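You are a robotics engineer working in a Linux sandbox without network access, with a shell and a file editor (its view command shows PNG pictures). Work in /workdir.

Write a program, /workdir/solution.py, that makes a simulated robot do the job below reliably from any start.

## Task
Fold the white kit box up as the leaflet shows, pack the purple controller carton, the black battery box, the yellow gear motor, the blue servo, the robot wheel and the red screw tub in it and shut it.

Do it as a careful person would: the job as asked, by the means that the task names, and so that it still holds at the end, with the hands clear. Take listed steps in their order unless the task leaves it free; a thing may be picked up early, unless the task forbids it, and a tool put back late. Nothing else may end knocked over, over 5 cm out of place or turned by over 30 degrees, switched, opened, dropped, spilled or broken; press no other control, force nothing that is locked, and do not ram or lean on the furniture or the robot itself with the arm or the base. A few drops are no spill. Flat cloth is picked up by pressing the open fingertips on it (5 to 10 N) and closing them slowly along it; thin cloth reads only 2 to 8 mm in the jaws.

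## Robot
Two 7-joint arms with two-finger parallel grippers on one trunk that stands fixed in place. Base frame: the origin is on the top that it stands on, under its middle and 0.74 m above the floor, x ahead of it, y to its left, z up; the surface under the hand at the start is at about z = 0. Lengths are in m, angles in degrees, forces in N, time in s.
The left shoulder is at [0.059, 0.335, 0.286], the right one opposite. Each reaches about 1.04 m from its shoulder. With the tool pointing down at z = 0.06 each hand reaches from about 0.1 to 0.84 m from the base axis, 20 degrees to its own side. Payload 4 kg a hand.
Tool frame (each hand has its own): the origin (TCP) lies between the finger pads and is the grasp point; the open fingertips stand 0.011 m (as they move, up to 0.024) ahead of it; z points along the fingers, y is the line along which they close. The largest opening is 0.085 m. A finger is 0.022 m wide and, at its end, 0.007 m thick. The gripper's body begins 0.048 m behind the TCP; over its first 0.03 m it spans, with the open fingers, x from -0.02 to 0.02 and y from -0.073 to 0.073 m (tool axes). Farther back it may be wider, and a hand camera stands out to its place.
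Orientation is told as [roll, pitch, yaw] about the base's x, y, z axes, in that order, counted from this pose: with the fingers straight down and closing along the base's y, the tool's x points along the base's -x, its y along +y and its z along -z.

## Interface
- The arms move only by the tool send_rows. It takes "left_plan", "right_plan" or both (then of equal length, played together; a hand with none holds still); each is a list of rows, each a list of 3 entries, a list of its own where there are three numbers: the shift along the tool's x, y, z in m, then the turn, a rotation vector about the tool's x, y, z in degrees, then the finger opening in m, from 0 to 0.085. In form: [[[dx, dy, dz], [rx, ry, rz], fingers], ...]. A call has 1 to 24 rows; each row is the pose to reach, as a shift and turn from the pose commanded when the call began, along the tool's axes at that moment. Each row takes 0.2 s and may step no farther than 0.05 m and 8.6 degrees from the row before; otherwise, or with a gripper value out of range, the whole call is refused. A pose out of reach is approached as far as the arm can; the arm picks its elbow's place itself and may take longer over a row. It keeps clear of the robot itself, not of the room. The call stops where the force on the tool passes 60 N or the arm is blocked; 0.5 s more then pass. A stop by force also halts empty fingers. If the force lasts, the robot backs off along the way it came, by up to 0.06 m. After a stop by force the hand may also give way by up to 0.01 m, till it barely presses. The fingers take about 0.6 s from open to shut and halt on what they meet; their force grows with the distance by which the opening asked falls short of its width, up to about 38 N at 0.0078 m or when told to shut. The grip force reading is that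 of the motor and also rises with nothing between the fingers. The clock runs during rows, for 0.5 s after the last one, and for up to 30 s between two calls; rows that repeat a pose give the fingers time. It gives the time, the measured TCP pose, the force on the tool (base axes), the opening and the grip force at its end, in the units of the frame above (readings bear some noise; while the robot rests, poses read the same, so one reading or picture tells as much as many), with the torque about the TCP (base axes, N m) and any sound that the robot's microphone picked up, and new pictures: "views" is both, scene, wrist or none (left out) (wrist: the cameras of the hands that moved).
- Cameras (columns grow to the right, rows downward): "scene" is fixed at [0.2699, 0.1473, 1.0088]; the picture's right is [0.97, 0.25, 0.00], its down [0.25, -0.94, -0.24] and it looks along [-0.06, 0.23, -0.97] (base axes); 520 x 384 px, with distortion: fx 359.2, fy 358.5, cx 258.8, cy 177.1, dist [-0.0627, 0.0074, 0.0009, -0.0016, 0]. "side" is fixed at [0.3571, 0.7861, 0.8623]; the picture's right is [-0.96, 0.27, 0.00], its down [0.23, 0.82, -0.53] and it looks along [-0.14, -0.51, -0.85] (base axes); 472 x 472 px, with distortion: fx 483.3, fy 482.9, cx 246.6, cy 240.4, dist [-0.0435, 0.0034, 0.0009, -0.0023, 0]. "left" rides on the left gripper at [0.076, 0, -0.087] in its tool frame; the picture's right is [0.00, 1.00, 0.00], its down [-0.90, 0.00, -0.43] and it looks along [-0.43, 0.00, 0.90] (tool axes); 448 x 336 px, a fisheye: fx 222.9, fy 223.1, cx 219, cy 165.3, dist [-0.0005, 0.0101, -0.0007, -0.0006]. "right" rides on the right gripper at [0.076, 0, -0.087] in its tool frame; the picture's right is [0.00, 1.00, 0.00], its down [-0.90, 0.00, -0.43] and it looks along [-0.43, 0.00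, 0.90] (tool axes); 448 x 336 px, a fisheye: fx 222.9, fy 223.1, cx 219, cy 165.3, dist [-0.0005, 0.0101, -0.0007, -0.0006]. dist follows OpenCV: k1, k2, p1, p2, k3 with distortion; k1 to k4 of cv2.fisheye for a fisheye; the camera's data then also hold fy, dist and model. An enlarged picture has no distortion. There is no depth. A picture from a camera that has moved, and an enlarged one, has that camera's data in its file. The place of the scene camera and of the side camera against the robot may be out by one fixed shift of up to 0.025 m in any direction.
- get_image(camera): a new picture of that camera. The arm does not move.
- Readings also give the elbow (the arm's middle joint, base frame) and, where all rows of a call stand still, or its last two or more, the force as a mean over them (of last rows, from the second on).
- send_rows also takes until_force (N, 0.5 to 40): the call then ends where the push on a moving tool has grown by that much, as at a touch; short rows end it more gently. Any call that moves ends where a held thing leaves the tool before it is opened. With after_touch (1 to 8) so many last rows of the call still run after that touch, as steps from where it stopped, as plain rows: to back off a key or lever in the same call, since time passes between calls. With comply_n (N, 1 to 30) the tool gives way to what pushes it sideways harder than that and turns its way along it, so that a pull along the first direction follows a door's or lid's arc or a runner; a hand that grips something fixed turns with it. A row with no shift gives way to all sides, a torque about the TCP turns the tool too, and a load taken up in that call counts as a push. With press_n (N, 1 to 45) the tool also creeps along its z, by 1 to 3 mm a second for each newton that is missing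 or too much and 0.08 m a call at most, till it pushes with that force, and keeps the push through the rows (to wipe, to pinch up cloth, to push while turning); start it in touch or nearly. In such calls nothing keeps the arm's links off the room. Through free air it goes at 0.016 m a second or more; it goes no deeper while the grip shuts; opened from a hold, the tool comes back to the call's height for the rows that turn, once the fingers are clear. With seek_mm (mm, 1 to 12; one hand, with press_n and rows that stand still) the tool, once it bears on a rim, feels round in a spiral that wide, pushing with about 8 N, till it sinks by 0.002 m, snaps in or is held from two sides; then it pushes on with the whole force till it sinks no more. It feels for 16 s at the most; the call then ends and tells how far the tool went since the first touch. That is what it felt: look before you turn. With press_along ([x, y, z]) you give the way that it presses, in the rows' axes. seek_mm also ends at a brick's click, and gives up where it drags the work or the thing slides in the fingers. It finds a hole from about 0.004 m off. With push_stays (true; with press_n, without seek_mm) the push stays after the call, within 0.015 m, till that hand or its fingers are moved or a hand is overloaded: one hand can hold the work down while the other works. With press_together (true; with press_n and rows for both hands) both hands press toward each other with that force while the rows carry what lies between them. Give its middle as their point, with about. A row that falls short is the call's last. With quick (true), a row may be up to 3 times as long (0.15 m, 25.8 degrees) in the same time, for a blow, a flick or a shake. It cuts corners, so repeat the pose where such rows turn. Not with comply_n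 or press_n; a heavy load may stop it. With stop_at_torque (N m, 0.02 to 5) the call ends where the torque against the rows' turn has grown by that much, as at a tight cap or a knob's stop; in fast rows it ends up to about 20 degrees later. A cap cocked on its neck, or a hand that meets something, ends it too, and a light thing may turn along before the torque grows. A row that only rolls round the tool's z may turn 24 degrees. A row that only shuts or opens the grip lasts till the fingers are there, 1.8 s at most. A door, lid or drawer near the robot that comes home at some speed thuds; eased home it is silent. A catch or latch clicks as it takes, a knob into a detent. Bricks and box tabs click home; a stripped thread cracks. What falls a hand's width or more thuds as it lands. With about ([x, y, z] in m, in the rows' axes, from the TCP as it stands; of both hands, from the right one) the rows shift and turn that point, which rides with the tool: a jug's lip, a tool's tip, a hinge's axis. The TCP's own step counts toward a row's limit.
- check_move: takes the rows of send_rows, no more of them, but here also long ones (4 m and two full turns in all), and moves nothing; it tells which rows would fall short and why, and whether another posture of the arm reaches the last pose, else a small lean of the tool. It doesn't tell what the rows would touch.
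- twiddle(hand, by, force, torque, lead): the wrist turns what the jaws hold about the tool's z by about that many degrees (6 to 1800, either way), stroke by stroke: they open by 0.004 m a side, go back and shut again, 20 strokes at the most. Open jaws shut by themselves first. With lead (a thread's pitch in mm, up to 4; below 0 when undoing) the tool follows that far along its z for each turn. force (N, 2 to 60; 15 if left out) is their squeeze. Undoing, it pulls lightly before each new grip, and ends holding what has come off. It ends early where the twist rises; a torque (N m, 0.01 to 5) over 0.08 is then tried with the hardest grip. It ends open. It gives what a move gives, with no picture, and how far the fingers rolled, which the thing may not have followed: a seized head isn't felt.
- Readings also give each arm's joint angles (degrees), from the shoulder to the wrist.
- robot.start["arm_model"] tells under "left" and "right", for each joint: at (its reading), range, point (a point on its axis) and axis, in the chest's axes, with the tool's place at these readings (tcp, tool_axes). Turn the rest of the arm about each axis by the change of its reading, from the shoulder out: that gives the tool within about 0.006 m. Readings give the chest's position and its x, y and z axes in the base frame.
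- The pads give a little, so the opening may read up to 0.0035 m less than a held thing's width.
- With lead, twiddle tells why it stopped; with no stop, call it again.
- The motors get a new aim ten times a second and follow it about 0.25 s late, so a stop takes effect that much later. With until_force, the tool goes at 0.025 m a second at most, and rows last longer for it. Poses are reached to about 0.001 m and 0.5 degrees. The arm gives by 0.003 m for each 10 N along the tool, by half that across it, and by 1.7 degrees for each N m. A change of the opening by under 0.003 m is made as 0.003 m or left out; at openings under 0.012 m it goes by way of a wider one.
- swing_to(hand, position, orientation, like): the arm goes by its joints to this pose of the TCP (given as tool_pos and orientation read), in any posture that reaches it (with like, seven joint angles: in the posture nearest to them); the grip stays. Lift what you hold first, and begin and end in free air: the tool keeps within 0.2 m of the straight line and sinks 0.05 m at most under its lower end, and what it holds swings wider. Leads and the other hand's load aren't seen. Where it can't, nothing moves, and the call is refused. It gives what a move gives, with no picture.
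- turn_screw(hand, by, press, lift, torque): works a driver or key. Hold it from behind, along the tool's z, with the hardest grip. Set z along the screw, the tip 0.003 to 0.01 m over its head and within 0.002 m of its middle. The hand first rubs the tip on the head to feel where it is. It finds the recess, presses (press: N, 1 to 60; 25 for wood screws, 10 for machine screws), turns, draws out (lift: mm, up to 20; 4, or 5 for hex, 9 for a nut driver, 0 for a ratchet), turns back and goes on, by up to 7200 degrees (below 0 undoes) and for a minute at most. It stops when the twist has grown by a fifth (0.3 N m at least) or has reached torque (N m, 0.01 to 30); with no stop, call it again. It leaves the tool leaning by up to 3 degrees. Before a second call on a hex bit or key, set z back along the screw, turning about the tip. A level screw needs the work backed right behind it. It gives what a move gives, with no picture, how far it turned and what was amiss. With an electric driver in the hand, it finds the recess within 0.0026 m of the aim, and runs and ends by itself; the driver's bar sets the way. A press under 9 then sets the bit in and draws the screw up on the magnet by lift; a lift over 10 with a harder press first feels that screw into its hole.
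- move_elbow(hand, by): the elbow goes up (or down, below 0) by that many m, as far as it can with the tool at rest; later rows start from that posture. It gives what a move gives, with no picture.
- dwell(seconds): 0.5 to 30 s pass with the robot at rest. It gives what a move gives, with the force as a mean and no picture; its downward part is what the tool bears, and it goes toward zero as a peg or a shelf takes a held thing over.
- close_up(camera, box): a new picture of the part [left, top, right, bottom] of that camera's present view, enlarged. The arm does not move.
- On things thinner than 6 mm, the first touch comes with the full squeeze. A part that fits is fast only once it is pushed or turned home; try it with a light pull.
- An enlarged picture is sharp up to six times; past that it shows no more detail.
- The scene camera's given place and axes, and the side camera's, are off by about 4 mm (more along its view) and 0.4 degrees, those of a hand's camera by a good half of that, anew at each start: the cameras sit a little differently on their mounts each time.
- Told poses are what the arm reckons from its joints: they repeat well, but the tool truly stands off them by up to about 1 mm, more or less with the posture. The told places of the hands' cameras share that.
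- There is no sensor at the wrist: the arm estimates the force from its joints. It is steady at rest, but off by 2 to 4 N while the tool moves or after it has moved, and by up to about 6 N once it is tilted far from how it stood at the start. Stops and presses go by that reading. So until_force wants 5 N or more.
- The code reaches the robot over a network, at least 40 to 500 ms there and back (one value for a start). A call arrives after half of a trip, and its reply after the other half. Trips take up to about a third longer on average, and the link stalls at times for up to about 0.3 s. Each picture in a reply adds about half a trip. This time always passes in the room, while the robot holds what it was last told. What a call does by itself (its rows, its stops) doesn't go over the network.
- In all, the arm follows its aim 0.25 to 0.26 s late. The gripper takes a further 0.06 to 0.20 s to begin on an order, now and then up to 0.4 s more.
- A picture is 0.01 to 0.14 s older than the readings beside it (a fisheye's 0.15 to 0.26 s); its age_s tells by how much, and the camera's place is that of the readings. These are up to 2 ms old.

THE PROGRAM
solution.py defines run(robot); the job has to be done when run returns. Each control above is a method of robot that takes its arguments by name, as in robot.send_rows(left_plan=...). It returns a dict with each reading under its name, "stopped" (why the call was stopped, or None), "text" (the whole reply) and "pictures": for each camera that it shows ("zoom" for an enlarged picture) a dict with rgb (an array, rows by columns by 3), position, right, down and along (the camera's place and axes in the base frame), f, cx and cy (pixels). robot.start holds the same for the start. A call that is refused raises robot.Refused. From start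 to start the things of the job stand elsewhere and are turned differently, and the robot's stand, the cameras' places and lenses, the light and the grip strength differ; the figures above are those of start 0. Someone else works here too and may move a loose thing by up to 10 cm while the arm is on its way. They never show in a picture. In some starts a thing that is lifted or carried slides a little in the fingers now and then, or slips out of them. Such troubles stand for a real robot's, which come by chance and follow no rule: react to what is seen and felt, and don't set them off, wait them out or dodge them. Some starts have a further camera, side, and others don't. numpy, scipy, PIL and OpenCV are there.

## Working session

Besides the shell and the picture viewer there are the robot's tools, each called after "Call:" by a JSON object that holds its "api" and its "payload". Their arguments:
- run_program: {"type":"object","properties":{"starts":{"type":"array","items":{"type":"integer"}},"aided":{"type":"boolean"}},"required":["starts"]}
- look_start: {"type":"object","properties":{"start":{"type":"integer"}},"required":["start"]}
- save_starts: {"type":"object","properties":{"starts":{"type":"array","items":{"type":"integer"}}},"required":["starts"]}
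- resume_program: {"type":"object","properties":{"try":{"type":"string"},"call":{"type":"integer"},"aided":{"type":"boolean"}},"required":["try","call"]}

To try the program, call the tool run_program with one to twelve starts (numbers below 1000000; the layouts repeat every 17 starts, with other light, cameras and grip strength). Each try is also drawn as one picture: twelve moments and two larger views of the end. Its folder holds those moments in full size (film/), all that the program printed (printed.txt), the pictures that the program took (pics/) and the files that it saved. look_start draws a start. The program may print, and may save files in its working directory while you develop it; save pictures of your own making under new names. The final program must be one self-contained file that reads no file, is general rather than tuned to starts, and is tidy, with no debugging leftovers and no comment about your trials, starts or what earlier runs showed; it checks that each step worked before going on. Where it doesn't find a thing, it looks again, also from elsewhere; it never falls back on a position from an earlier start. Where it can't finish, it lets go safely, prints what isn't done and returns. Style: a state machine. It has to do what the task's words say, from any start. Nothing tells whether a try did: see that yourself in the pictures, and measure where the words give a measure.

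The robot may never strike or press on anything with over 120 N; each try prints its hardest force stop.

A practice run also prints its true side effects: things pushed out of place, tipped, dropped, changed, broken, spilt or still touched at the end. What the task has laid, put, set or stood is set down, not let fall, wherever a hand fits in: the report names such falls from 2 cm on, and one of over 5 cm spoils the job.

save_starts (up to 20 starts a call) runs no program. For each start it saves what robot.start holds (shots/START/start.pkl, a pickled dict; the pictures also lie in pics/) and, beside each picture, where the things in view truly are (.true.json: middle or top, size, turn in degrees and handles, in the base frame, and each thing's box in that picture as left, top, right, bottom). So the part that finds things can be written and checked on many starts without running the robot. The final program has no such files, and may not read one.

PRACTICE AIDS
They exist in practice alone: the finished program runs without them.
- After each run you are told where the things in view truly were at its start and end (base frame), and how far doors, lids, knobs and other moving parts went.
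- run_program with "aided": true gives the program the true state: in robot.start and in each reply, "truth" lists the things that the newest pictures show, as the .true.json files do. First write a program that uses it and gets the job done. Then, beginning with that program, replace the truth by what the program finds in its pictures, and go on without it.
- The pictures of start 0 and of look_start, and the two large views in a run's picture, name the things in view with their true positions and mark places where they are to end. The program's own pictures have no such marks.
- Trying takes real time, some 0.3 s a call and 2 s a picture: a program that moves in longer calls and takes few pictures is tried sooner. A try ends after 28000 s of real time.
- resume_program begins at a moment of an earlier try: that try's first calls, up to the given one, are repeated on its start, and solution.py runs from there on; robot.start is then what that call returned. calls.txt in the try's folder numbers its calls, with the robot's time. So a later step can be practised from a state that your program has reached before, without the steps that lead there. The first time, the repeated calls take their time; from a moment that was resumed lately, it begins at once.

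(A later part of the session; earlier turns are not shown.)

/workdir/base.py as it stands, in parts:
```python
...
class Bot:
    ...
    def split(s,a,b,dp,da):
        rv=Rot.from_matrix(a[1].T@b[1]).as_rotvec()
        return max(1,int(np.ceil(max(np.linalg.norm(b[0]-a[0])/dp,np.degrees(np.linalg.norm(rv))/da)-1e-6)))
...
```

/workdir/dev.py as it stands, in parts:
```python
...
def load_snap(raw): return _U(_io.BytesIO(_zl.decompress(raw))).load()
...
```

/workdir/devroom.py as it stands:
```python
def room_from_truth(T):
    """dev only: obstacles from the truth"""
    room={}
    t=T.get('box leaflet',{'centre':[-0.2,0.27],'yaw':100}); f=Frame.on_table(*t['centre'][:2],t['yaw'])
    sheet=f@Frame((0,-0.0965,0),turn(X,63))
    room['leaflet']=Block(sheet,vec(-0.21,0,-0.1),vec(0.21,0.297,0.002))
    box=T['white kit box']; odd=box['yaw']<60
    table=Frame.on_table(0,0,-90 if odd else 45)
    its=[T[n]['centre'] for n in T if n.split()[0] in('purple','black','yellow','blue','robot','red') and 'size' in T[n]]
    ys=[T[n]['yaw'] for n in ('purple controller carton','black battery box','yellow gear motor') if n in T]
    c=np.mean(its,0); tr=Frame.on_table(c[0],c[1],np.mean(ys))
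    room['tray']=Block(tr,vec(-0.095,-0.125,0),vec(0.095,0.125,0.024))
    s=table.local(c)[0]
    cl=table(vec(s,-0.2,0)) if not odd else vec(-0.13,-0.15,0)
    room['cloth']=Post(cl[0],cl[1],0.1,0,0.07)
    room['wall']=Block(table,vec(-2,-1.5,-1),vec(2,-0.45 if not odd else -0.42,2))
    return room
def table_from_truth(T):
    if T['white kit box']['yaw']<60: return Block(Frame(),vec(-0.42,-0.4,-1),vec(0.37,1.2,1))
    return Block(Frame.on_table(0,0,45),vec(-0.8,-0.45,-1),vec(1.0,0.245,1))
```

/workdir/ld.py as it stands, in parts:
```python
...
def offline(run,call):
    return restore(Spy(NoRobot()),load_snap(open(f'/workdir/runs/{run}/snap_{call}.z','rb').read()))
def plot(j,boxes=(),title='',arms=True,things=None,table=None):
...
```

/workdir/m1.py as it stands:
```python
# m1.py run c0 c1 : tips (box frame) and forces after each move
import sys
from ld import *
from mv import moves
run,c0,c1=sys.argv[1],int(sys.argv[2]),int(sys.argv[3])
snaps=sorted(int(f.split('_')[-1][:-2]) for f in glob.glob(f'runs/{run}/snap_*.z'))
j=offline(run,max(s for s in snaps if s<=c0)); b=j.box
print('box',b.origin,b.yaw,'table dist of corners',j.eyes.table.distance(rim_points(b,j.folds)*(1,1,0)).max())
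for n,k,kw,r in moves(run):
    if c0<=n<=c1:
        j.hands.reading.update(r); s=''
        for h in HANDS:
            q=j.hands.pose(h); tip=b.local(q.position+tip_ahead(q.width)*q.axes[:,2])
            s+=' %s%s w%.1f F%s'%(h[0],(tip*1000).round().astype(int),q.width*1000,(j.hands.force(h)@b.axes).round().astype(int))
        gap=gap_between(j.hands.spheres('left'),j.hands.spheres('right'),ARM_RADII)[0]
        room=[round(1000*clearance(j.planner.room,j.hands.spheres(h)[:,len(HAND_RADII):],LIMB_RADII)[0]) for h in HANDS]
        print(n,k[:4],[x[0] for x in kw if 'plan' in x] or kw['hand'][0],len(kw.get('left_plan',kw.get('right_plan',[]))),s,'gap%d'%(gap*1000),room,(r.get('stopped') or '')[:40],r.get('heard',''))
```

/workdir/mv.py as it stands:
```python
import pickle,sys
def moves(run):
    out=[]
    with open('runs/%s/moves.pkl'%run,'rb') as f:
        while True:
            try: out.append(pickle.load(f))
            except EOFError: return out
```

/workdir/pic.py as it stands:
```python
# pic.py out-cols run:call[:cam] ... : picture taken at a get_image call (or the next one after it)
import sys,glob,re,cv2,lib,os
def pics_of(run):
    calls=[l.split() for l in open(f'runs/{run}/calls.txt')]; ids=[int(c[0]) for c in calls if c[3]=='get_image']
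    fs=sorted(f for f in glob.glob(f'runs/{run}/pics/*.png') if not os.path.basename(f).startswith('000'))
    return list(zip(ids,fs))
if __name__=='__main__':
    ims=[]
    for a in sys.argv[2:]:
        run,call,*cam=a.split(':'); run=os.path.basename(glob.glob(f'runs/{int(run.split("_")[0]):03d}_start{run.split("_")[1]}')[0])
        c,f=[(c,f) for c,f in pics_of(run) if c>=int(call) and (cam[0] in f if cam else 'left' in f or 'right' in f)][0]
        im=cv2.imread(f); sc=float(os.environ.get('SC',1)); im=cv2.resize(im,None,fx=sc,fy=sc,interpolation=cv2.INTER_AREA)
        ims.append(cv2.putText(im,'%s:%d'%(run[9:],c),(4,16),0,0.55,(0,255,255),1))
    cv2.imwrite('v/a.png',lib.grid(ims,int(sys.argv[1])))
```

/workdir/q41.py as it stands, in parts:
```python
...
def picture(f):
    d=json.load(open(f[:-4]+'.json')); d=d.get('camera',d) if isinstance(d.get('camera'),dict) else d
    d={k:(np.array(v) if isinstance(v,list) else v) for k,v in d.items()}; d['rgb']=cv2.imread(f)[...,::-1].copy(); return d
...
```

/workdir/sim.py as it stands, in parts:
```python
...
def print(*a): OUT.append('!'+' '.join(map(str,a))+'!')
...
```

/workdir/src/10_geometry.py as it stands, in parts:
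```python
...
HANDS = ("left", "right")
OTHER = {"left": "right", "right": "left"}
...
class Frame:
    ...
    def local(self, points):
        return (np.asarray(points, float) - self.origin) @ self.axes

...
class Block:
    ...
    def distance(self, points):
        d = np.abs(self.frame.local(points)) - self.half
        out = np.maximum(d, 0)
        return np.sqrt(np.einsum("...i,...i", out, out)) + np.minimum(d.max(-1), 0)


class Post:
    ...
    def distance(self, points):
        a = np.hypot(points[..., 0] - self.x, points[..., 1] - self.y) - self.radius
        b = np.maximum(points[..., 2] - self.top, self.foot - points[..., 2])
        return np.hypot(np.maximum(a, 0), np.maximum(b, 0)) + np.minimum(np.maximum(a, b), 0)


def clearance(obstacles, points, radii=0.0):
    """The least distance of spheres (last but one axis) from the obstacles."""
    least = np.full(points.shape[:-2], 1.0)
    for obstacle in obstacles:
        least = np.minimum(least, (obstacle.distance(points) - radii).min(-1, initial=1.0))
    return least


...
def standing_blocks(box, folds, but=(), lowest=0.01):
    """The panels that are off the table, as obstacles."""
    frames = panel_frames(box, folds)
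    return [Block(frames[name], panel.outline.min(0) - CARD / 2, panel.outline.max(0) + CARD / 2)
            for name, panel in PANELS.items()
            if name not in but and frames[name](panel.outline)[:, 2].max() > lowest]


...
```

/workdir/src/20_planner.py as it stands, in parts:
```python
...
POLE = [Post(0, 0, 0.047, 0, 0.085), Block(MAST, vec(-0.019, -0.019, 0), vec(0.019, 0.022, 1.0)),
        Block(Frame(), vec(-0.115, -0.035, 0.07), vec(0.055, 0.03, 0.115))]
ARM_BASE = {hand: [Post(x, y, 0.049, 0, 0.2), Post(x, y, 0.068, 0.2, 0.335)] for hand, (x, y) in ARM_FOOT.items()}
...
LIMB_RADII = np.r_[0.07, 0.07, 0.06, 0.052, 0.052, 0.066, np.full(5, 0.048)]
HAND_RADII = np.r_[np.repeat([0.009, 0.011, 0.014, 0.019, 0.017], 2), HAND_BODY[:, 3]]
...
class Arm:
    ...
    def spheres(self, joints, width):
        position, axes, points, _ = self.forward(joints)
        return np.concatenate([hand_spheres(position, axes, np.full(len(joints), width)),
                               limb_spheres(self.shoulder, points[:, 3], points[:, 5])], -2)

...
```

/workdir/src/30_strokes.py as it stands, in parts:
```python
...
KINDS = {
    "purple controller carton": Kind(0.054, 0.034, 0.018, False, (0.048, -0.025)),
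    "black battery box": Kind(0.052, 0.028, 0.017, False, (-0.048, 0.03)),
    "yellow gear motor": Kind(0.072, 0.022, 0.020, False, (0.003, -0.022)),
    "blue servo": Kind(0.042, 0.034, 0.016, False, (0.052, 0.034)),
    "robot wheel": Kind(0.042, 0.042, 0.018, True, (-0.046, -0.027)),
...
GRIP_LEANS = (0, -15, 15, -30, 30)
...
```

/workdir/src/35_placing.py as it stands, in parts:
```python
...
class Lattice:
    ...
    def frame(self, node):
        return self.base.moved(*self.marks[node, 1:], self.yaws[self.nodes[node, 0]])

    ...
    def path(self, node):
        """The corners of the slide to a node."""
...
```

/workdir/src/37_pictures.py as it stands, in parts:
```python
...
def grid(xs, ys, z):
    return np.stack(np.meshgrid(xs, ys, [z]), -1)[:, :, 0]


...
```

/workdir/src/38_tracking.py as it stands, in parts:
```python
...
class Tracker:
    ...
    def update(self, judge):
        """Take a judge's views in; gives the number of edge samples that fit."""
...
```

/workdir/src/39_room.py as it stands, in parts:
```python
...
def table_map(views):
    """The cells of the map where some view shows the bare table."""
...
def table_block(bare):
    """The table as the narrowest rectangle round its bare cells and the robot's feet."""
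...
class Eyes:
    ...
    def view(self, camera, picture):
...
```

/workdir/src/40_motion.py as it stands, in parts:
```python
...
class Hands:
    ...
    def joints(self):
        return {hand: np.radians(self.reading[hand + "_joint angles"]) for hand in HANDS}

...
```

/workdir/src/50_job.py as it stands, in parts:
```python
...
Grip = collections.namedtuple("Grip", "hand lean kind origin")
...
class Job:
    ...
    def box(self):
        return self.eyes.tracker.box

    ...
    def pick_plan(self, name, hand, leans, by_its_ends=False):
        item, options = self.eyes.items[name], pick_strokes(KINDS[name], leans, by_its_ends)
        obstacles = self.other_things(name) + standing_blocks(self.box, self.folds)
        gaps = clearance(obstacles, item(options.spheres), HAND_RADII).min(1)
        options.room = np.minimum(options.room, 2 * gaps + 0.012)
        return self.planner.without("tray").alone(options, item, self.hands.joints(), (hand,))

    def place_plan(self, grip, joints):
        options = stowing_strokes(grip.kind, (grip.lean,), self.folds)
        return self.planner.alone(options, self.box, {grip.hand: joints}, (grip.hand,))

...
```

```bash
cd /workdir && cat > q42.py <<'EOF'
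from ld import *
run,call=sys.argv[1],int(sys.argv[2])
j=offline(run,call); name='blue servo'; j.step=name
print(j.box.origin,j.box.yaw,j.eyes.items[name].origin,j.eyes.items[name].yaw,j.slides,dict(j.tries))
for h in HANDS:
    for lean in GRIP_LEANS:
        t=time.time(); p=j.pick_plan(name,h,(lean,)); dt=time.time()-t
        q=j.place_plan(Grip(h,lean,KINDS[name],None),p.joints[-1] if p else j.hands.joints()[h])
        print(h,lean,p and (round(p.room,3),p.stroke.note),q and (round(q.room,3),q.stroke.note),round(dt,3))
EOF
python3 q42.py 070_start141 634
```

```text
[-0.002   0.1712  0.    ] 77.61094273478146 [0.3552 0.4537 0.    ] -138.277213777245 7 {'left side': 1, 'right side': 1, 'right back ear': 2, 'right front ear': 1, 'left front ear': 1, 'left back ear': 1, 'front wall': 1, 'inner wall': 1, 'left wing': 1, 'right wing': 1, 'tuck flap': 1, 'back wall': 1, 'black battery box': 0.5, 'yellow gear motor': 0.5, 'blue servo': 0.5, 'red screw tub': 0.5, 'robot wheel': 0.5, 'purple controller carton': 0.5}
left 0 (np.float64(0.05), {'lean': 0, 'yaw': 0}) None 0.005
left -15 (np.float64(0.051), {'lean': -15, 'yaw': 0}) None 0.004
left 15 (np.float64(0.042), {'lean': 15, 'yaw': 180}) None 0.004
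left -30 (np.float64(0.059), {'lean': -30, 'yaw': 0}) None 0.004
left 30 (np.float64(0.032), {'lean': 30, 'yaw': 180}) None 0.004
right 0 None None 0.004
right -15 None (np.float64(0.02), {'lean': -15, 'yaw': 180}) 0.004
right 15 None None 0.004
right -30 (np.float64(0.02), {'lean': -30, 'yaw': 180}) None 0.004
right 30 (np.float64(0.02), {'lean': 30, 'yaw': 0}) None 0.004
```

```bash
cd /workdir && awk '/call=373/{f=1} /call=522/{f=0} f' runs/070_start128/log.txt | cut -c1-190 | head -70; python3 m1.py 070_start128 373 392 | cut -c1-200
```

```text
FOLD back wall t=835 call=373 m1 r z[ 0. -0.] x[-1.  0.] @[  0 270] | l z[-0.2  0.2] x[0.7 0.7] @[ 60 -72]
     rilesc seen box 155,132,74 d0.7 err 0.1,-0.2,-0.0 
     ri seen box 155,132,75 d1.0 err 0.4,-0.1,0.1 
   stopped send_rows stopped in row 2 (right hand): the arm was blocked (upper arm on something outside); the commanded pose is now the measured one
back wall: stopped in row 2 (right hand): the arm was blocked (upper arm on something outside); the commanded pose is now the measured one
RECOVER back wall t=878 call=389 
   stopped send_rows stopped in row 4 (right hand): the arm was blocked (upper arm on something outside); the commanded pose is now the measured one
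CHECK back wall t=884 call=393 
     lerisc seen box 207,119,74 d0.9 err -0.2,-7.9,-0.1 TILT 22 
   -> FAILED bw=3/? ld=-3/? pinch None moved 46,0  votes [     0  -5729 -10385  -9618 -12466  -6315]
SLIDE back wall t=887 call=397 
     move ('right', {'wall': 'right side'}, 3, array([0.181, 0.111]), 70)
     risc seen box 207,120,75 d0.7 err 0.3,-7.9,0.0 TILT 22 fw=104/90 bw=2/23
     risc seen box 181,111,69 d0.8 err 0.2,-1.4,-0.5 bw=3/24
   cpu slide 9
FOLD back wall t=913 call=407 m10 r z[ 0. -0.] x[1. 0.] @[-35 270] | l z[-0.2  0.2] x[0.7 0.7] @[ 60 -72]
     rilesc lost box 181,111,69 d1.0 err 0.7,-5.5,-0.5 tf=53/60
     risc seen box 180,111,69 d0.8 err 0.5,-4.9,-0.3 
FOLD back wall t=939 call=420 m16 r z[ 0. -0.] x[1. 0.] @[-35 270] | l z[-0.2  0.2] x[0.7 0.7] @[ 60 -72]
     rilesc lost box 180,111,69 d1.0 err 0.5,-4.9,-0.3 tf=53/60
     lesc seen box 177,112,70 d1.0 err -0.3,-1.3,0.4 bw=3/24 tf=54/60
FOLD back wall t=950 call=430 m13 r z[ 0. -0.] x[1. 0.] @[-35 270] | l z[-0.2  0.2] x[0.7 0.7] @[ 60 -72]
     rilesc lost box 177,112,70 d1.1 err -0.3,-1.3,0.4 tf=54/60
     lesc seen box 177,112,70 d0.8 err 0.1,-1.5,0.4 bw=3/24 tf=54/60
FOLD back wall t=967 call=439 m13 r z[ 0. -0.] x[1. 0.] @[-35 270] | l z[-0.2  0.2] x[-0.7 -0.7] @[ 60 -72]
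     rilesc lost box 177,112,70 d1.0 err 0.1,-1.5,0.4 tf=54/60
     lesc seen box 177,113,70 d0.8 err 0.9,-1.7,0.2 bw=5/24 tf=54/60 rw=83/92
FOLD back wall t=979 call=448 m13 r z[ 0. -0.] x[1. 0.] @[-35 270] | l z[-0.2  0.2] x[-0.7 -0.7] @[ 60 -72]
     rilesc lost box 177,113,70 d1.0 err 0.9,-1.7,0.2 tf=54/60 rw=83/92
     lesc seen box 177,114,70 d0.8 err 1.9,-1.0,0.2 bw=5/24 tf=54/60 rw=83/92
FOLD back wall t=992 call=457 m13 r z[ 0. -0.] x[1. 0.] @[-35 270] | l z[-0.2  0.2] x[-0.7 -0.7] @[ 60 -72]
     rilesc lost box 177,114,70 d0.9 err 1.9,-1.0,0.2 tf=54/60 rw=83/92
     risc seen box 218,90,68 d0.9 err 0.3,0.9,-1.0 rbe=87/98
SLIDE back wall t=1006 call=468 
     move ('right', {'wall': 'right side'}, 3, array([0.183, 0.108]), 68)
     risc seen box 218,90,68 d0.7 err 0.7,0.7,-0.9 bw=8/24 rbe=87/98 rw=83/92
     risc seen box 182,109,67 d0.8 err 0.5,-0.4,-0.2 bw=11/24 rbe=87/98 rw=83/92
FOLD back wall t=1030 call=478 m8 r z[ 0. -0.] x[1. 0.] @[-35 270] | l z[-0.2  0.2] x[-0.7 -0.7] @[ 60 -72]
     rilesc lost box 182,109,67 d0.9 err 0.8,-1.3,0.8 tf=52/61 rw=83/92
     lesc seen box 182,108,67 d0.8 err 0.4,-1.1,0.9 tf=53/61 rbe=86/98 rw=84/92
FOLD back wall t=1051 call=492 m10 r z[ 0. -0.] x[1. 0.] @[-35 264] | l z[-0.2  0.2] x[-0.7 -0.7] @[ 60 -72]
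     rilesc seen box 181,108,67 d0.7 err -0.4,-1.2,0.7 
     ri seen box 181,108,67 d1.1 err -0.5,-1.1,0.7 
   stopped send_rows stopped in row 22 (right hand): the arm was blocked (upper arm on something outside); the commanded pose is now the measured one
back wall: stopped in row 22 (right hand): the arm was blocked (upper arm on something outside); the commanded pose is now the measured one
RECOVER back wall t=1074 call=502 
CHECK back wall t=1080 call=506 
     lerisc seen box 221,92,67 d0.9 err 0.1,0.4,-0.2 rbe=85/98
   -> OK bw=25/? ld=0/? rbe=85/98 pinch None moved 44,1  votes [-6236 -1102 -3449 -1579 -4429     0]
SEEK purple controller carton t=1080 call=509 
     item carton left True err 0.9,-0.1,0 
     item box left True err -0.1,-0.5,0 
     item motor left True err 0.3,0.1,0 
     item servo left True err -0.4,-0.0,1 
     item wheel left True err -0.4,0.2,0 
     item tub left True err 0.4,0.3,0 
SLIDE purple controller carton t=1086 call=513 
     move ('right', {'wall': 'right side'}, 4, array([0.177, 0.119]), 73)
     risc seen box 221,92,67 d0.7 err 0.2,0.1,-0.2 rbe=85/98
     risc seen box 178,119,73 d0.8 err 0.6,-0.8,0.1 rbe=85/98
box [0.1548 0.1321 0.    ] 74.94453658654636 table dist of corners 0.016577987761266788
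374 swin r 0  l[ 54 209 104] w0.0 F[ 0  2 -2] r[ -63 -236  349] w35.9 F[1 0 0] gap316 [397, 157]  
375 swin l 0  l[ 42 104 160] w0.0 F[-1  3 -1] r[ -62 -235  348] w35.9 F[1 0 0] gap275 [383, 157]  
376 swin l 0  l[ 31  19 153] w0.0 F[-1  1 -4] r[ -62 -235  348] w35.9 F[1 0 0] gap38 [289, 157]  
377 swin l 0  l[ 73 -85 155] w0.0 F[-2  2 -2] r[ -62 -235  348] w35.9 F[1 0 0] gap111 [273, 157]  
378 swin r 0  l[ 72 -85 155] w0.0 F[-2  2 -2] r[ -98 -132  290] w35.9 F[ 0 -1  0] gap61 [273, 171]  
379 swin r 0  l[ 72 -85 155] w0.0 F[-2  2 -1] r[-96 -83 277] w35.9 F[ 0 -1  1] gap70 [273, 175]  
380 swin r 0  l[ 72 -85 155] w0.0 F[-2  2 -2] r[  0 287  85] w35.9 F[-1 -1  0] gap117 [273, 186]  
381 send ['r', 'l'] 1  l[ 72 -85 155] w0.0 F[-2  2 -2] r[  0 287  90] w65.9 F[-1 -1  0] gap118 [273, 186]  
385 send ['l'] 6  l[ 60 -72  55] w0.0 F[ 0 -1  8] r[  0 287  90] w65.9 F[-1 -1  0] gap132 [207, 186]  
387 send ['r'] 24  l[ 60 -72  55] w0.0 F[ 1 -1  8] r[ -1 264  55] w2.0 F[-2  2  0] gap94 [207, 170]  
388 send ['r'] 24  l[ 60 -73  55] w0.0 F[-1  0 10] r[ -1  97 206] w2.0 F[0 1 0] gap44 [207, 41]  
389 send ['r'] 24  l[ 60 -73  56] w0.0 F[-2 -1  1] r[ -2  98 207] w2.0 F[-1  1  0] gap44 [208, 41] stopped in row 2 (right hand): the arm w 
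390 send ['l'] 1  l[ 60 -73  56] w20.7 F[-2 -1  0] r[ -2  97 207] w2.0 F[3 1 0] gap42 [208, 41]  
391 send ['l'] 6  l[ 66 -79 126] w19.9 F[-1  2 -1] r[ -2  98 207] w2.0 F[2 0 0] gap48 [256, 41]  
392 send ['r'] 1  l[ 66 -79 126] w19.9 F[-1  0 -2] r[ -2  97 207] w21.8 F[0 0 1] gap47 [256, 41]  
```

```bash
cd /workdir && cat > q43.py <<'EOF'
from ld import *
from mv import moves
run,snap,call,h=sys.argv[1],int(sys.argv[2]),int(sys.argv[3]),sys.argv[4]
j=offline(run,snap)
for n,k,kw,r in moves(run):
    if n<=call: j.hands.reading.update(r)
s=j.hands.spheres(h); L=s[:,len(HAND_RADII):]
print('joints',j.hands.reading[h+'_joint angles'],'elbow',j.hands.reading[h+'_elbow'],'tcp',j.hands.reading[h+'_tool_pos'])
print(L[0].round(3),LIMB_RADII)
for n,o in list(j.planner.things.items())+[('pole%d'%i,p) for i,p in enumerate(POLE)]+[('base',b) for b in ARM_BASE[OTHER[h]]]:
    d=o.distance(L[0])-LIMB_RADII; print(n,d.min().round(3),d.argmin())
print('leaflet',j.eyes.leaflet.origin,j.eyes.leaflet.yaw,'table',j.eyes.table.frame.origin,j.eyes.table.frame.yaw,j.eyes.table.half)
print('card',clearance(standing_blocks(j.box,{**j.folds,'back wall':88}),L,LIMB_RADII))
cv2.imwrite('v/a.png',cv2.resize(plot(j),None,fx=2,fy=2))
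EOF
python3 q43.py 070_start128 373 389 right; python3 q43.py 070_start128 492 502 right | head -3; sed -n '1,60p' src/20_planner.py
```

```text
joints [26.9, 57.6, -80.4, 91.3, 24.4, 61.2, 153.9] elbow [0.3789, -0.18, 0.516] tcp [0.0739, 0.1518, 0.2266]
[[ 0.14  -0.293  0.344]
 [ 0.187 -0.27   0.378]
 [ 0.235 -0.248  0.413]
 [ 0.283 -0.225  0.448]
 [ 0.331 -0.203  0.482]
 [ 0.379 -0.18   0.517]
 [ 0.356 -0.129  0.509]
 [ 0.336 -0.082  0.502]
 [ 0.315 -0.035  0.495]
 [ 0.295  0.012  0.488]
 [ 0.274  0.06   0.481]] [0.07  0.07  0.06  0.052 0.052 0.066 0.048 0.048 0.048 0.048 0.048]
leaflet 0.118 1
leaflet's foot 0.321 0
tray 0.491 10
heaps 0.221 0
back of the room 0.041 5
end of the room 0.437 0
pole0 0.309 0
pole1 0.256 0
pole2 0.285 0
base 0.36 10
base 0.265 10
leaflet [0.3847 0.0277 0.    ] -124.75344564287873 table [0.185 0.02  0.   ] 45.00000000000001 [0.7601 0.3854 1.    ]
card [0.265]
joints [22.6, 37.8, -58.2, 103.1, -7.5, 50.7, -1.1] elbow [0.2971, -0.2402, 0.6219] tcp [0.0957, 0.1054, 0.2238]
[[ 0.119 -0.308  0.37 ]
 [ 0.155 -0.294  0.42 ]
# ---------------------------------------------------------------- arms and their planning

UPPER_ARM, FOREARM, WRIST_TO_TCP = 0.4208, 0.3143, 0.3095
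ARM_FOOT = {"left": (0.06, 0.33), "right": (0.06, -0.33)}
SHOULDER_Z = 0.286
JOINT_LIMITS = np.radians([175, 126, 175, 145, 175, 117, 175])
JOINT_GIVE, TOOL_GIVE = vec(1.1, 1.2, 0.75, 0.9, 0, 0, 0) / 1000, 0.00027
FINGER_HALF_WIDTH, FINGER_THICKNESS, WIDEST = 0.011, 0.007, 0.085
FAST, EASY, SLOW, CREEP = 0.04, 0.012, 0.005, 0.003
MAST = Frame((0, 0, 0.115), turn(Y, -15.6))
POLE = [Post(0, 0, 0.047, 0, 0.085), Block(MAST, vec(-0.019, -0.019, 0), vec(0.019, 0.022, 1.0)),
        Block(Frame(), vec(-0.115, -0.035, 0.07), vec(0.055, 0.03, 0.115))]
ARM_BASE = {hand: [Post(x, y, 0.049, 0, 0.2), Post(x, y, 0.068, 0.2, 0.335)] for hand, (x, y) in ARM_FOOT.items()}
STAND = POLE + ARM_BASE["left"] + ARM_BASE["right"]

# The hand and wrist as spheres in the tool's frame: x, y, z, radius.
HAND_BODY = np.array([
    (0, 0, -0.088, 0.036), (0, 0, -0.12, 0.041), (0, 0, -0.155, 0.042), (0, 0, -0.195, 0.042),
    (0, 0, -0.235, 0.043), (0, 0, -0.272, 0.046), (0, 0, -WRIST_TO_TCP, 0.056), (0.082, 0, -0.095, 0.024),
    (0.062, -0.028, -0.15, 0.023), (0.062, 0.028, -0.15, 0.023), (-0.046, 0, -0.108, 0.024)])
TIPS = 4
UPPER_STEPS, FORE_STEPS = np.linspace(0.25, 1, 6), np.linspace(0.18, 0.84, 5)
LIMB_RADII = np.r_[0.07, 0.07, 0.06, 0.052, 0.052, 0.066, np.full(5, 0.048)]
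HAND_RADII = np.r_[np.repeat([0.009, 0.011, 0.014, 0.019, 0.017], 2), HAND_BODY[:, 3]]
ARM_RADII = np.r_[HAND_RADII, LIMB_RADII]


def tip_ahead(width):
    """How far the fingertips stand ahead of the TCP at this opening."""
    sine = (width / 2 - 0.0057) / 0.0575
    return 0.011 + 0.0575 * (np.sqrt(1 - sine * sine) - 0.7654)


def hand_spheres(position, axes, width):
    """Centres of the hand's spheres; the first TIPS of them are the fingertips."""
    width = np.asarray(width, float)
    half, tip, opening = width / 2, tip_ahead(width), width / WIDEST
    finger = [(half + 0.002, tip - 0.009), (half + 0.004, tip - 0.024), (half + 0.013, tip - 0.042),
              (half * 0.6 + 0.024, tip - 0.062), (0.049 + 0.007 * opening, -0.064 - 0.02 * opening)]
    local = np.stack([np.stack([0 * y, s * y, z], -1) for y, z in finger for s in (-1, 1)], -2)
    body = np.broadcast_to(HAND_BODY[:, :3], width.shape + (len(HAND_BODY), 3))
    return np.concatenate([local, body], -2) @ np.swapaxes(axes, -1, -2) + position[..., None, :]


def limb_spheres(shoulder, elbow, wrist):
    upper = shoulder + UPPER_STEPS[:, None] * (elbow - shoulder)[..., None, :]
    fore = elbow[..., None, :] + FORE_STEPS[:, None] * (wrist - elbow)[..., None, :]
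    return np.concatenate([upper, fore], -2)


def gap_between(spheres, others, other_radii):
    """The least distance of each arm posture (spheres) from a cloud of other spheres."""
    a, b = spheres.reshape(-1, 3).astype(np.float32), others.reshape(-1, 3).astype(np.float32)
    squares = (a * a).sum(1)[:, None] + (b * b).sum(1) - 2 * a @ b.T
    reach = np.resize(other_radii, len(b)).astype(np.float32)
    nearest = (np.sqrt(np.maximum(squares, 0)) - reach).min(1)
    return (nearest.reshape(spheres.shape[:-1]) - ARM_RADII).min(-1)


def signed_angle(a, b, axis):
```

View /workdir/runs/070_start128/film.png

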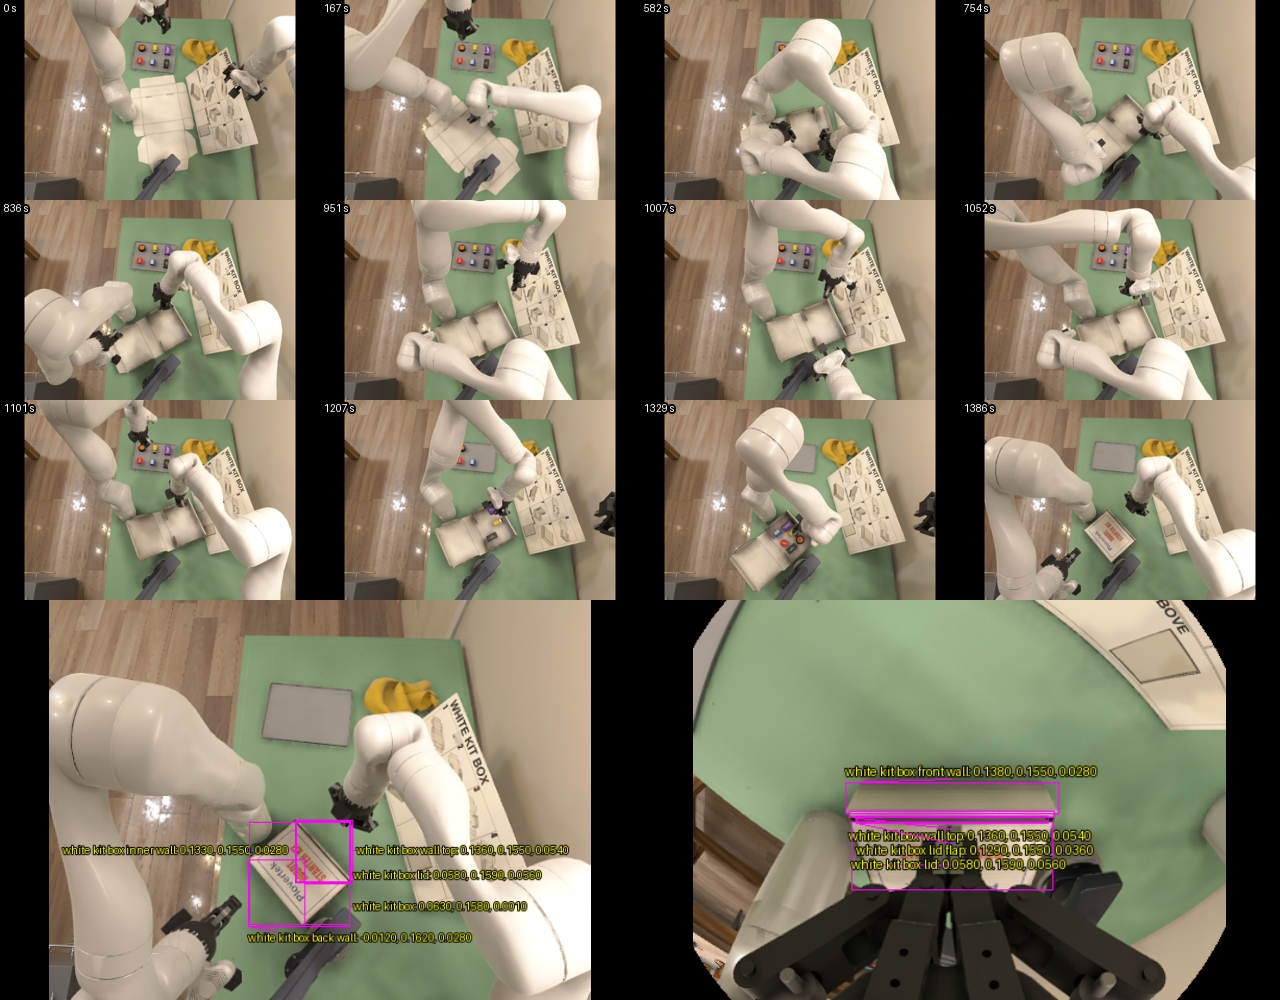

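```bash
cd /workdir && sed -n '1,59p' src/39_room.py; cat > q44.py <<'EOF'
from ld import *
import os
for run in sorted(os.path.basename(d) for p in sys.argv[1:] for d in glob.glob(f'runs/{p}_start*')):
    snaps=sorted(int(f.split('_')[-1][:-2]) for f in glob.glob(f'runs/{run}/snap_*.z'))
    if not snaps: continue
    d=load_snap(open(f'runs/{run}/snap_{snaps[0]}.z','rb').read()); e=d['eyes']; t=e['table']
    back=np.sign(t.frame.axes[:,1]@e['leaflet'].axes[:,1]); o=t.frame.local(np.zeros(3))
    lf=t.frame.local(e['leaflet']([(-0.21,0.0965,0),(0.21,0.0965,0)]))[:,1]*back
    print(run,'L',int(run.split('start')[1])%17,len(e['fixed']),'yaw %.1f'%t.frame.yaw,'size',(2*t.half[:2]).round(3),'pole to back %.3f front %.3f'%(t.half[1]-back*o[1],t.half[1]+back*o[1]),'ends %.3f %.3f'%(t.half[0]-o[0],t.half[0]+o[0]),'leaflet gap %.3f'%(t.half[1]-lf.max()))
EOF
python3 q44.py 067 068 070 | sort -k3,3n
```

```text
# ---------------------------------------------------------------- the room

LEAFLET_SLOPE = Frame((0, -0.0965, 0), turn(X, 63))
LEAFLET = Shape([("card", LEAFLET_SLOPE(slab(-0.21, 0.21, y, y + 0.0495))) for y in np.arange(6) * 0.0495]
                + [("card", slab(-0.21, 0.21, -0.0965, 0.0965, 0.002))])
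TRAY = Shape([("grey", slab(-0.095, 0.095, -0.125, 0.125, 0.008))])
SERVO_OUTLINE = np.c_[[-16, 16, 20, 16, -8, -16, -20], [-17, -17, 4, 10, 14.5, 11, 4], np.zeros(7)] / 1000
MOTOR_BODY = [("yellow", slab(-0.0155, end, -0.011, 0.011, z))
              for end, z in ((0.003, 0.003), (0.009, 0.013), (0.0155, 0.022))]
LETTERS = grid(np.linspace(-0.021, 0.021, 24), np.linspace(-0.008, 0.008, 10), 0.02)
ON_ITS_SIDE = Frame(Z * 0.021, turn(X, 90))
LOOKS = {
    "purple controller carton": [Shape(prism("purple", slab(-0.027, 0.027, -0.017, 0.017), 0.018))],
    "black battery box": [Shape(prism(paint, slab(-0.026, 0.026, -0.014, 0.014), 0.017), LETTERS) for paint in BLACKS],
    "yellow gear motor": [Shape(MOTOR_BODY + [("charcoal", slab(0.03, 0.036, -0.008, 0.008, 0.02))])],
    "blue servo": [Shape(prism("blue", SERVO_OUTLINE, 0.016) + [("card", slab(-0.013, 0.013, -0.014, 0.001, 0.019))])],
    "robot wheel": [Shape([("orange", disc(0.015, 0.021))])],
    "red screw tub": [Shape([("red", disc(0.0185, z)) for z in (0.018, 0.022)]),
                      Shape([("red", ON_ITS_SIDE(disc(0.0185, z))) for z in (-0.003, 0, 0.003)])],
}
MAP_STEP = 0.005
MAP_TICKS = np.arange(-1.3, 1.3, MAP_STEP)
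MAP_GRID = grid(MAP_TICKS, MAP_TICKS, 0.0)


def table_map(views):
    """The cells of the map where some view shows the bare table."""
    bare = np.zeros(MAP_GRID.shape[:2], bool)
    for view in views:
        offsets = MAP_GRID - view.frame.origin
        steep = np.linalg.norm(offsets, axis=-1) < 3.6 * view.frame.origin[2]
        bare |= (view.sample(view.green, view.pixels(MAP_GRID)) > 0.5) & steep & (offsets @ view.frame.axes[:, 2] > 0)
    return ndimage.binary_opening(bare, np.ones((2, 2)))


def table_block(bare):
    """The table as the narrowest rectangle round its bare cells and the robot's feet."""
    regions = ndimage.label(ndimage.binary_dilation(ndimage.binary_opening(bare, np.ones((5, 5))), iterations=45))[0]
    cells = MAP_GRID[bare & (regions == np.bincount(regions[bare & (regions > 0)]).argmax())][::3]
    frames = [Frame.on_table(0, 0, yaw) for yaw in np.arange(0, 180, 0.5)]
    frame = min(frames, key=lambda f: np.ptp(np.percentile(cells @ f.axes[:, 1], (0.3, 99.7))))
    feet = frame.local([(x, y, 0) for x, y in ARM_FOOT.values()])
    low, high = np.percentile(frame.local(cells), (0.2, 99.8), 0)
    return Block(frame, np.minimum(low, feet.min(0) - 0.1 * X) - Z, np.maximum(high, feet.max(0) + 0.1 * X) + Z)


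class Heaps:
    """An obstacle: whatever lies on some cells of the map, taken to be of one height."""

    def __init__(self, cells, top):
        self.top = top
        self.field = ((ndimage.distance_transform_edt(~cells) - ndimage.distance_transform_edt(cells)) * MAP_STEP
                      if cells.any() else np.ones(cells.shape))

    def distance(self, points):
        cells = np.clip((points[..., :2] - MAP_TICKS[0]) / MAP_STEP + 0.5, 0, len(MAP_TICKS) - 1).astype(int)
        a, b = self.field[cells[..., 1], cells[..., 0]], points[..., 2] - self.top
        return np.hypot(np.maximum(a, 0), np.maximum(b, 0)) + np.minimum(np.maximum(a, b), 0)

068_start102 L 0 2 yaw 45.0 size [1.527 0.697] pole to back 0.428 front 0.269 ends 0.909 0.619 leaflet gap 0.055
070_start119 L 0 1 yaw 45.0 size [1.517 0.693] pole to back 0.428 front 0.265 ends 0.905 0.612 leaflet gap 0.055
068_start103 L 1 2 yaw 45.0 size [1.527 0.693] pole to back 0.424 front 0.269 ends 1.107 0.421 leaflet gap 0.007
068_start104 L 2 2 yaw 45.0 size [1.524 0.695] pole to back 0.424 front 0.270 ends 1.107 0.417 leaflet gap 0.043
067_start88 L 3 2 yaw 45.0 size [1.524 0.697] pole to back 0.428 front 0.269 ends 1.107 0.417 leaflet gap 0.078
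068_start106 L 4 1 yaw 45.0 size [1.524 0.704] pole to back 0.431 front 0.272 ends 1.110 0.414 leaflet gap 0.031
068_start107 L 5 2 yaw 45.0 size [1.527 0.693] pole to back 0.424 front 0.269 ends 0.810 0.718 leaflet gap 0.026
070_start124 L 5 2 yaw 45.0 size [1.517 0.693] pole to back 0.424 front 0.269 ends 0.806 0.711 leaflet gap 0.026
070_start141 L 5 2 yaw 45.0 size [1.52  0.697] pole to back 0.424 front 0.272 ends 0.810 0.711 leaflet gap 0.024
067_start91 L 6 1 yaw 45.0 size [1.52  0.697] pole to back 0.424 front 0.272 ends 1.008 0.513 leaflet gap 0.033
067_start92 L 7 1 yaw 45.0 size [1.52  0.697] pole to back 0.428 front 0.269 ends 1.103 0.417 leaflet gap 0.073
067_start93 L 8 2 yaw 45.0 size [1.527 0.697] pole to back 0.428 front 0.269 ends 0.905 0.622 leaflet gap 0.050
068_start110 L 8 2 yaw 45.5 size [1.532 0.699] pole to back 0.430 front 0.269 ends 0.907 0.625 leaflet gap 0.050
070_start127 L 8 2 yaw 45.0 size [1.534 0.697] pole to back 0.428 front 0.269 ends 0.909 0.626 leaflet gap 0.052
067_start94 L 9 1 yaw 45.0 size [1.517 0.697] pole to back 0.428 front 0.269 ends 0.909 0.608 leaflet gap 0.049
068_start111 L 9 1 yaw 45.0 size [1.527 0.7  ] pole to back 0.431 front 0.269 ends 0.909 0.619 leaflet gap 0.051
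070_start128 L 9 1 yaw 45.0 size [1.52  0.771] pole to back 0.502 front 0.269 ends 0.905 0.615 leaflet gap 0.117
067_start95 L 10 2 yaw 90.0 size [1.55  0.695] pole to back 0.325 front 0.370 ends 1.120 0.430 leaflet gap 0.017
068_start112 L 10 2 yaw 89.5 size [1.545 0.694] pole to back 0.326 front 0.368 ends 1.116 0.429 leaflet gap 0.012
070_start129 L 10 1 yaw 90.0 size [1.545 0.695] pole to back 0.325 front 0.370 ends 1.115 0.430 leaflet gap 0.016
067_start96 L 11 1 yaw 45.0 size [1.52  0.693] pole to back 0.424 front 0.269 ends 0.909 0.612 leaflet gap 0.018
068_start113 L 11 2 yaw 45.0 size [1.527 0.7  ] pole to back 0.428 front 0.272 ends 0.909 0.619 leaflet gap 0.021
070_start130 L 11 1 yaw 45.0 size [1.517 0.697] pole to back 0.428 front 0.269 ends 0.905 0.612 leaflet gap 0.020
067_start97 L 12 2 yaw 45.0 size [1.52  0.697] pole to back 0.428 front 0.269 ends 0.806 0.714 leaflet gap 0.037
068_start114 L 12 2 yaw 45.0 size [1.531 0.697] pole to back 0.428 front 0.269 ends 0.810 0.721 leaflet gap 0.036
070_start131 L 12 1 yaw 44.5 size [1.525 0.7  ] pole to back 0.426 front 0.274 ends 0.809 0.716 leaflet gap 0.038
070_start148 L 12 1 yaw 45.0 size [1.517 0.697] pole to back 0.428 front 0.269 ends 0.803 0.714 leaflet gap 0.040
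067_start98 L 13 1 yaw 45.0 size [1.52  0.693] pole to back 0.424 front 0.269 ends 0.806 0.714 leaflet gap 0.031
068_start115 L 13 1 yaw 45.0 size [1.52  0.697] pole to back 0.424 front 0.272 ends 0.806 0.714 leaflet gap 0.031
070_start132 L 13 1 yaw 45.0 size [1.52  0.697] pole to back 0.428 front 0.269 ends 0.806 0.714 leaflet gap 0.035
070_start149 L 13 1 yaw 45.5 size [1.519 0.702] pole to back 0.428 front 0.274 ends 0.804 0.715 leaflet gap 0.031
067_start99 L 14 2 yaw 45.0 size [1.524 0.697] pole to back 0.428 front 0.269 ends 1.008 0.516 leaflet gap 0.059
068_start118 L 16 1 yaw 45.0 size [1.524 0.697] pole to back 0.428 front 0.269 ends 0.909 0.615 leaflet gap 0.026
070_start135 L 16 2 yaw 44.5 size [1.526 0.7  ] pole to back 0.428 front 0.272 ends 0.908 0.617 leaflet gap 0.029
```

```bash
cd /workdir && cat > q45.py <<'EOF'
# survey views of a run -> table map
import sys,re,glob,os,json
from ld import *
from mv import moves
from pic import pics_of
from q41 import picture
def survey_views(run):
    c0=min(int(f.split('_')[-1][:-2]) for f in glob.glob(f'runs/{run}/snap_*.z')); j=offline(run,c0); mv=moves(run); views=[]
    start=None
    for n,f in pics_of(run):
        if n>c0: break
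        for m,k,kw,r in mv:
            if m<=n or start is None: j.hands.reading.update(r); start=1
        views.append(j.eyes.view(f.split('_')[-1][:-4],picture(f))); views[-1].rgb0=picture(f)['rgb']
    return j,views
if __name__=='__main__':
    j,views=survey_views(sys.argv[1]); ims=[]
    for v in views:
        b=table_map([v]); ims.append(cv2.resize(np.dstack([b[::-1][70:430,90:450]*np.uint8(255)]*3),(260,260)))
    b=table_map(views); ims.append(cv2.resize(np.dstack([b[::-1][70:430,90:450]*np.uint8(255)]*3),(260,260)))
    ims2=[cv2.resize(v.rgb0[...,::-1],(260,195)) for v in views]
    cv2.imwrite('v/a.png',np.vstack([lib.grid(ims,6),lib.grid(ims2,6)])); print([v.camera for v in views],2*table_block(b).half)
EOF
python3 q45.py 070_start128
```

```text
['scene', 'left', 'right', 'left', 'scene', 'right', 'scene', 'left', 'scene', 'right', 'scene', 'left', 'scene'] [1.5203 0.7677 2.    ]
```

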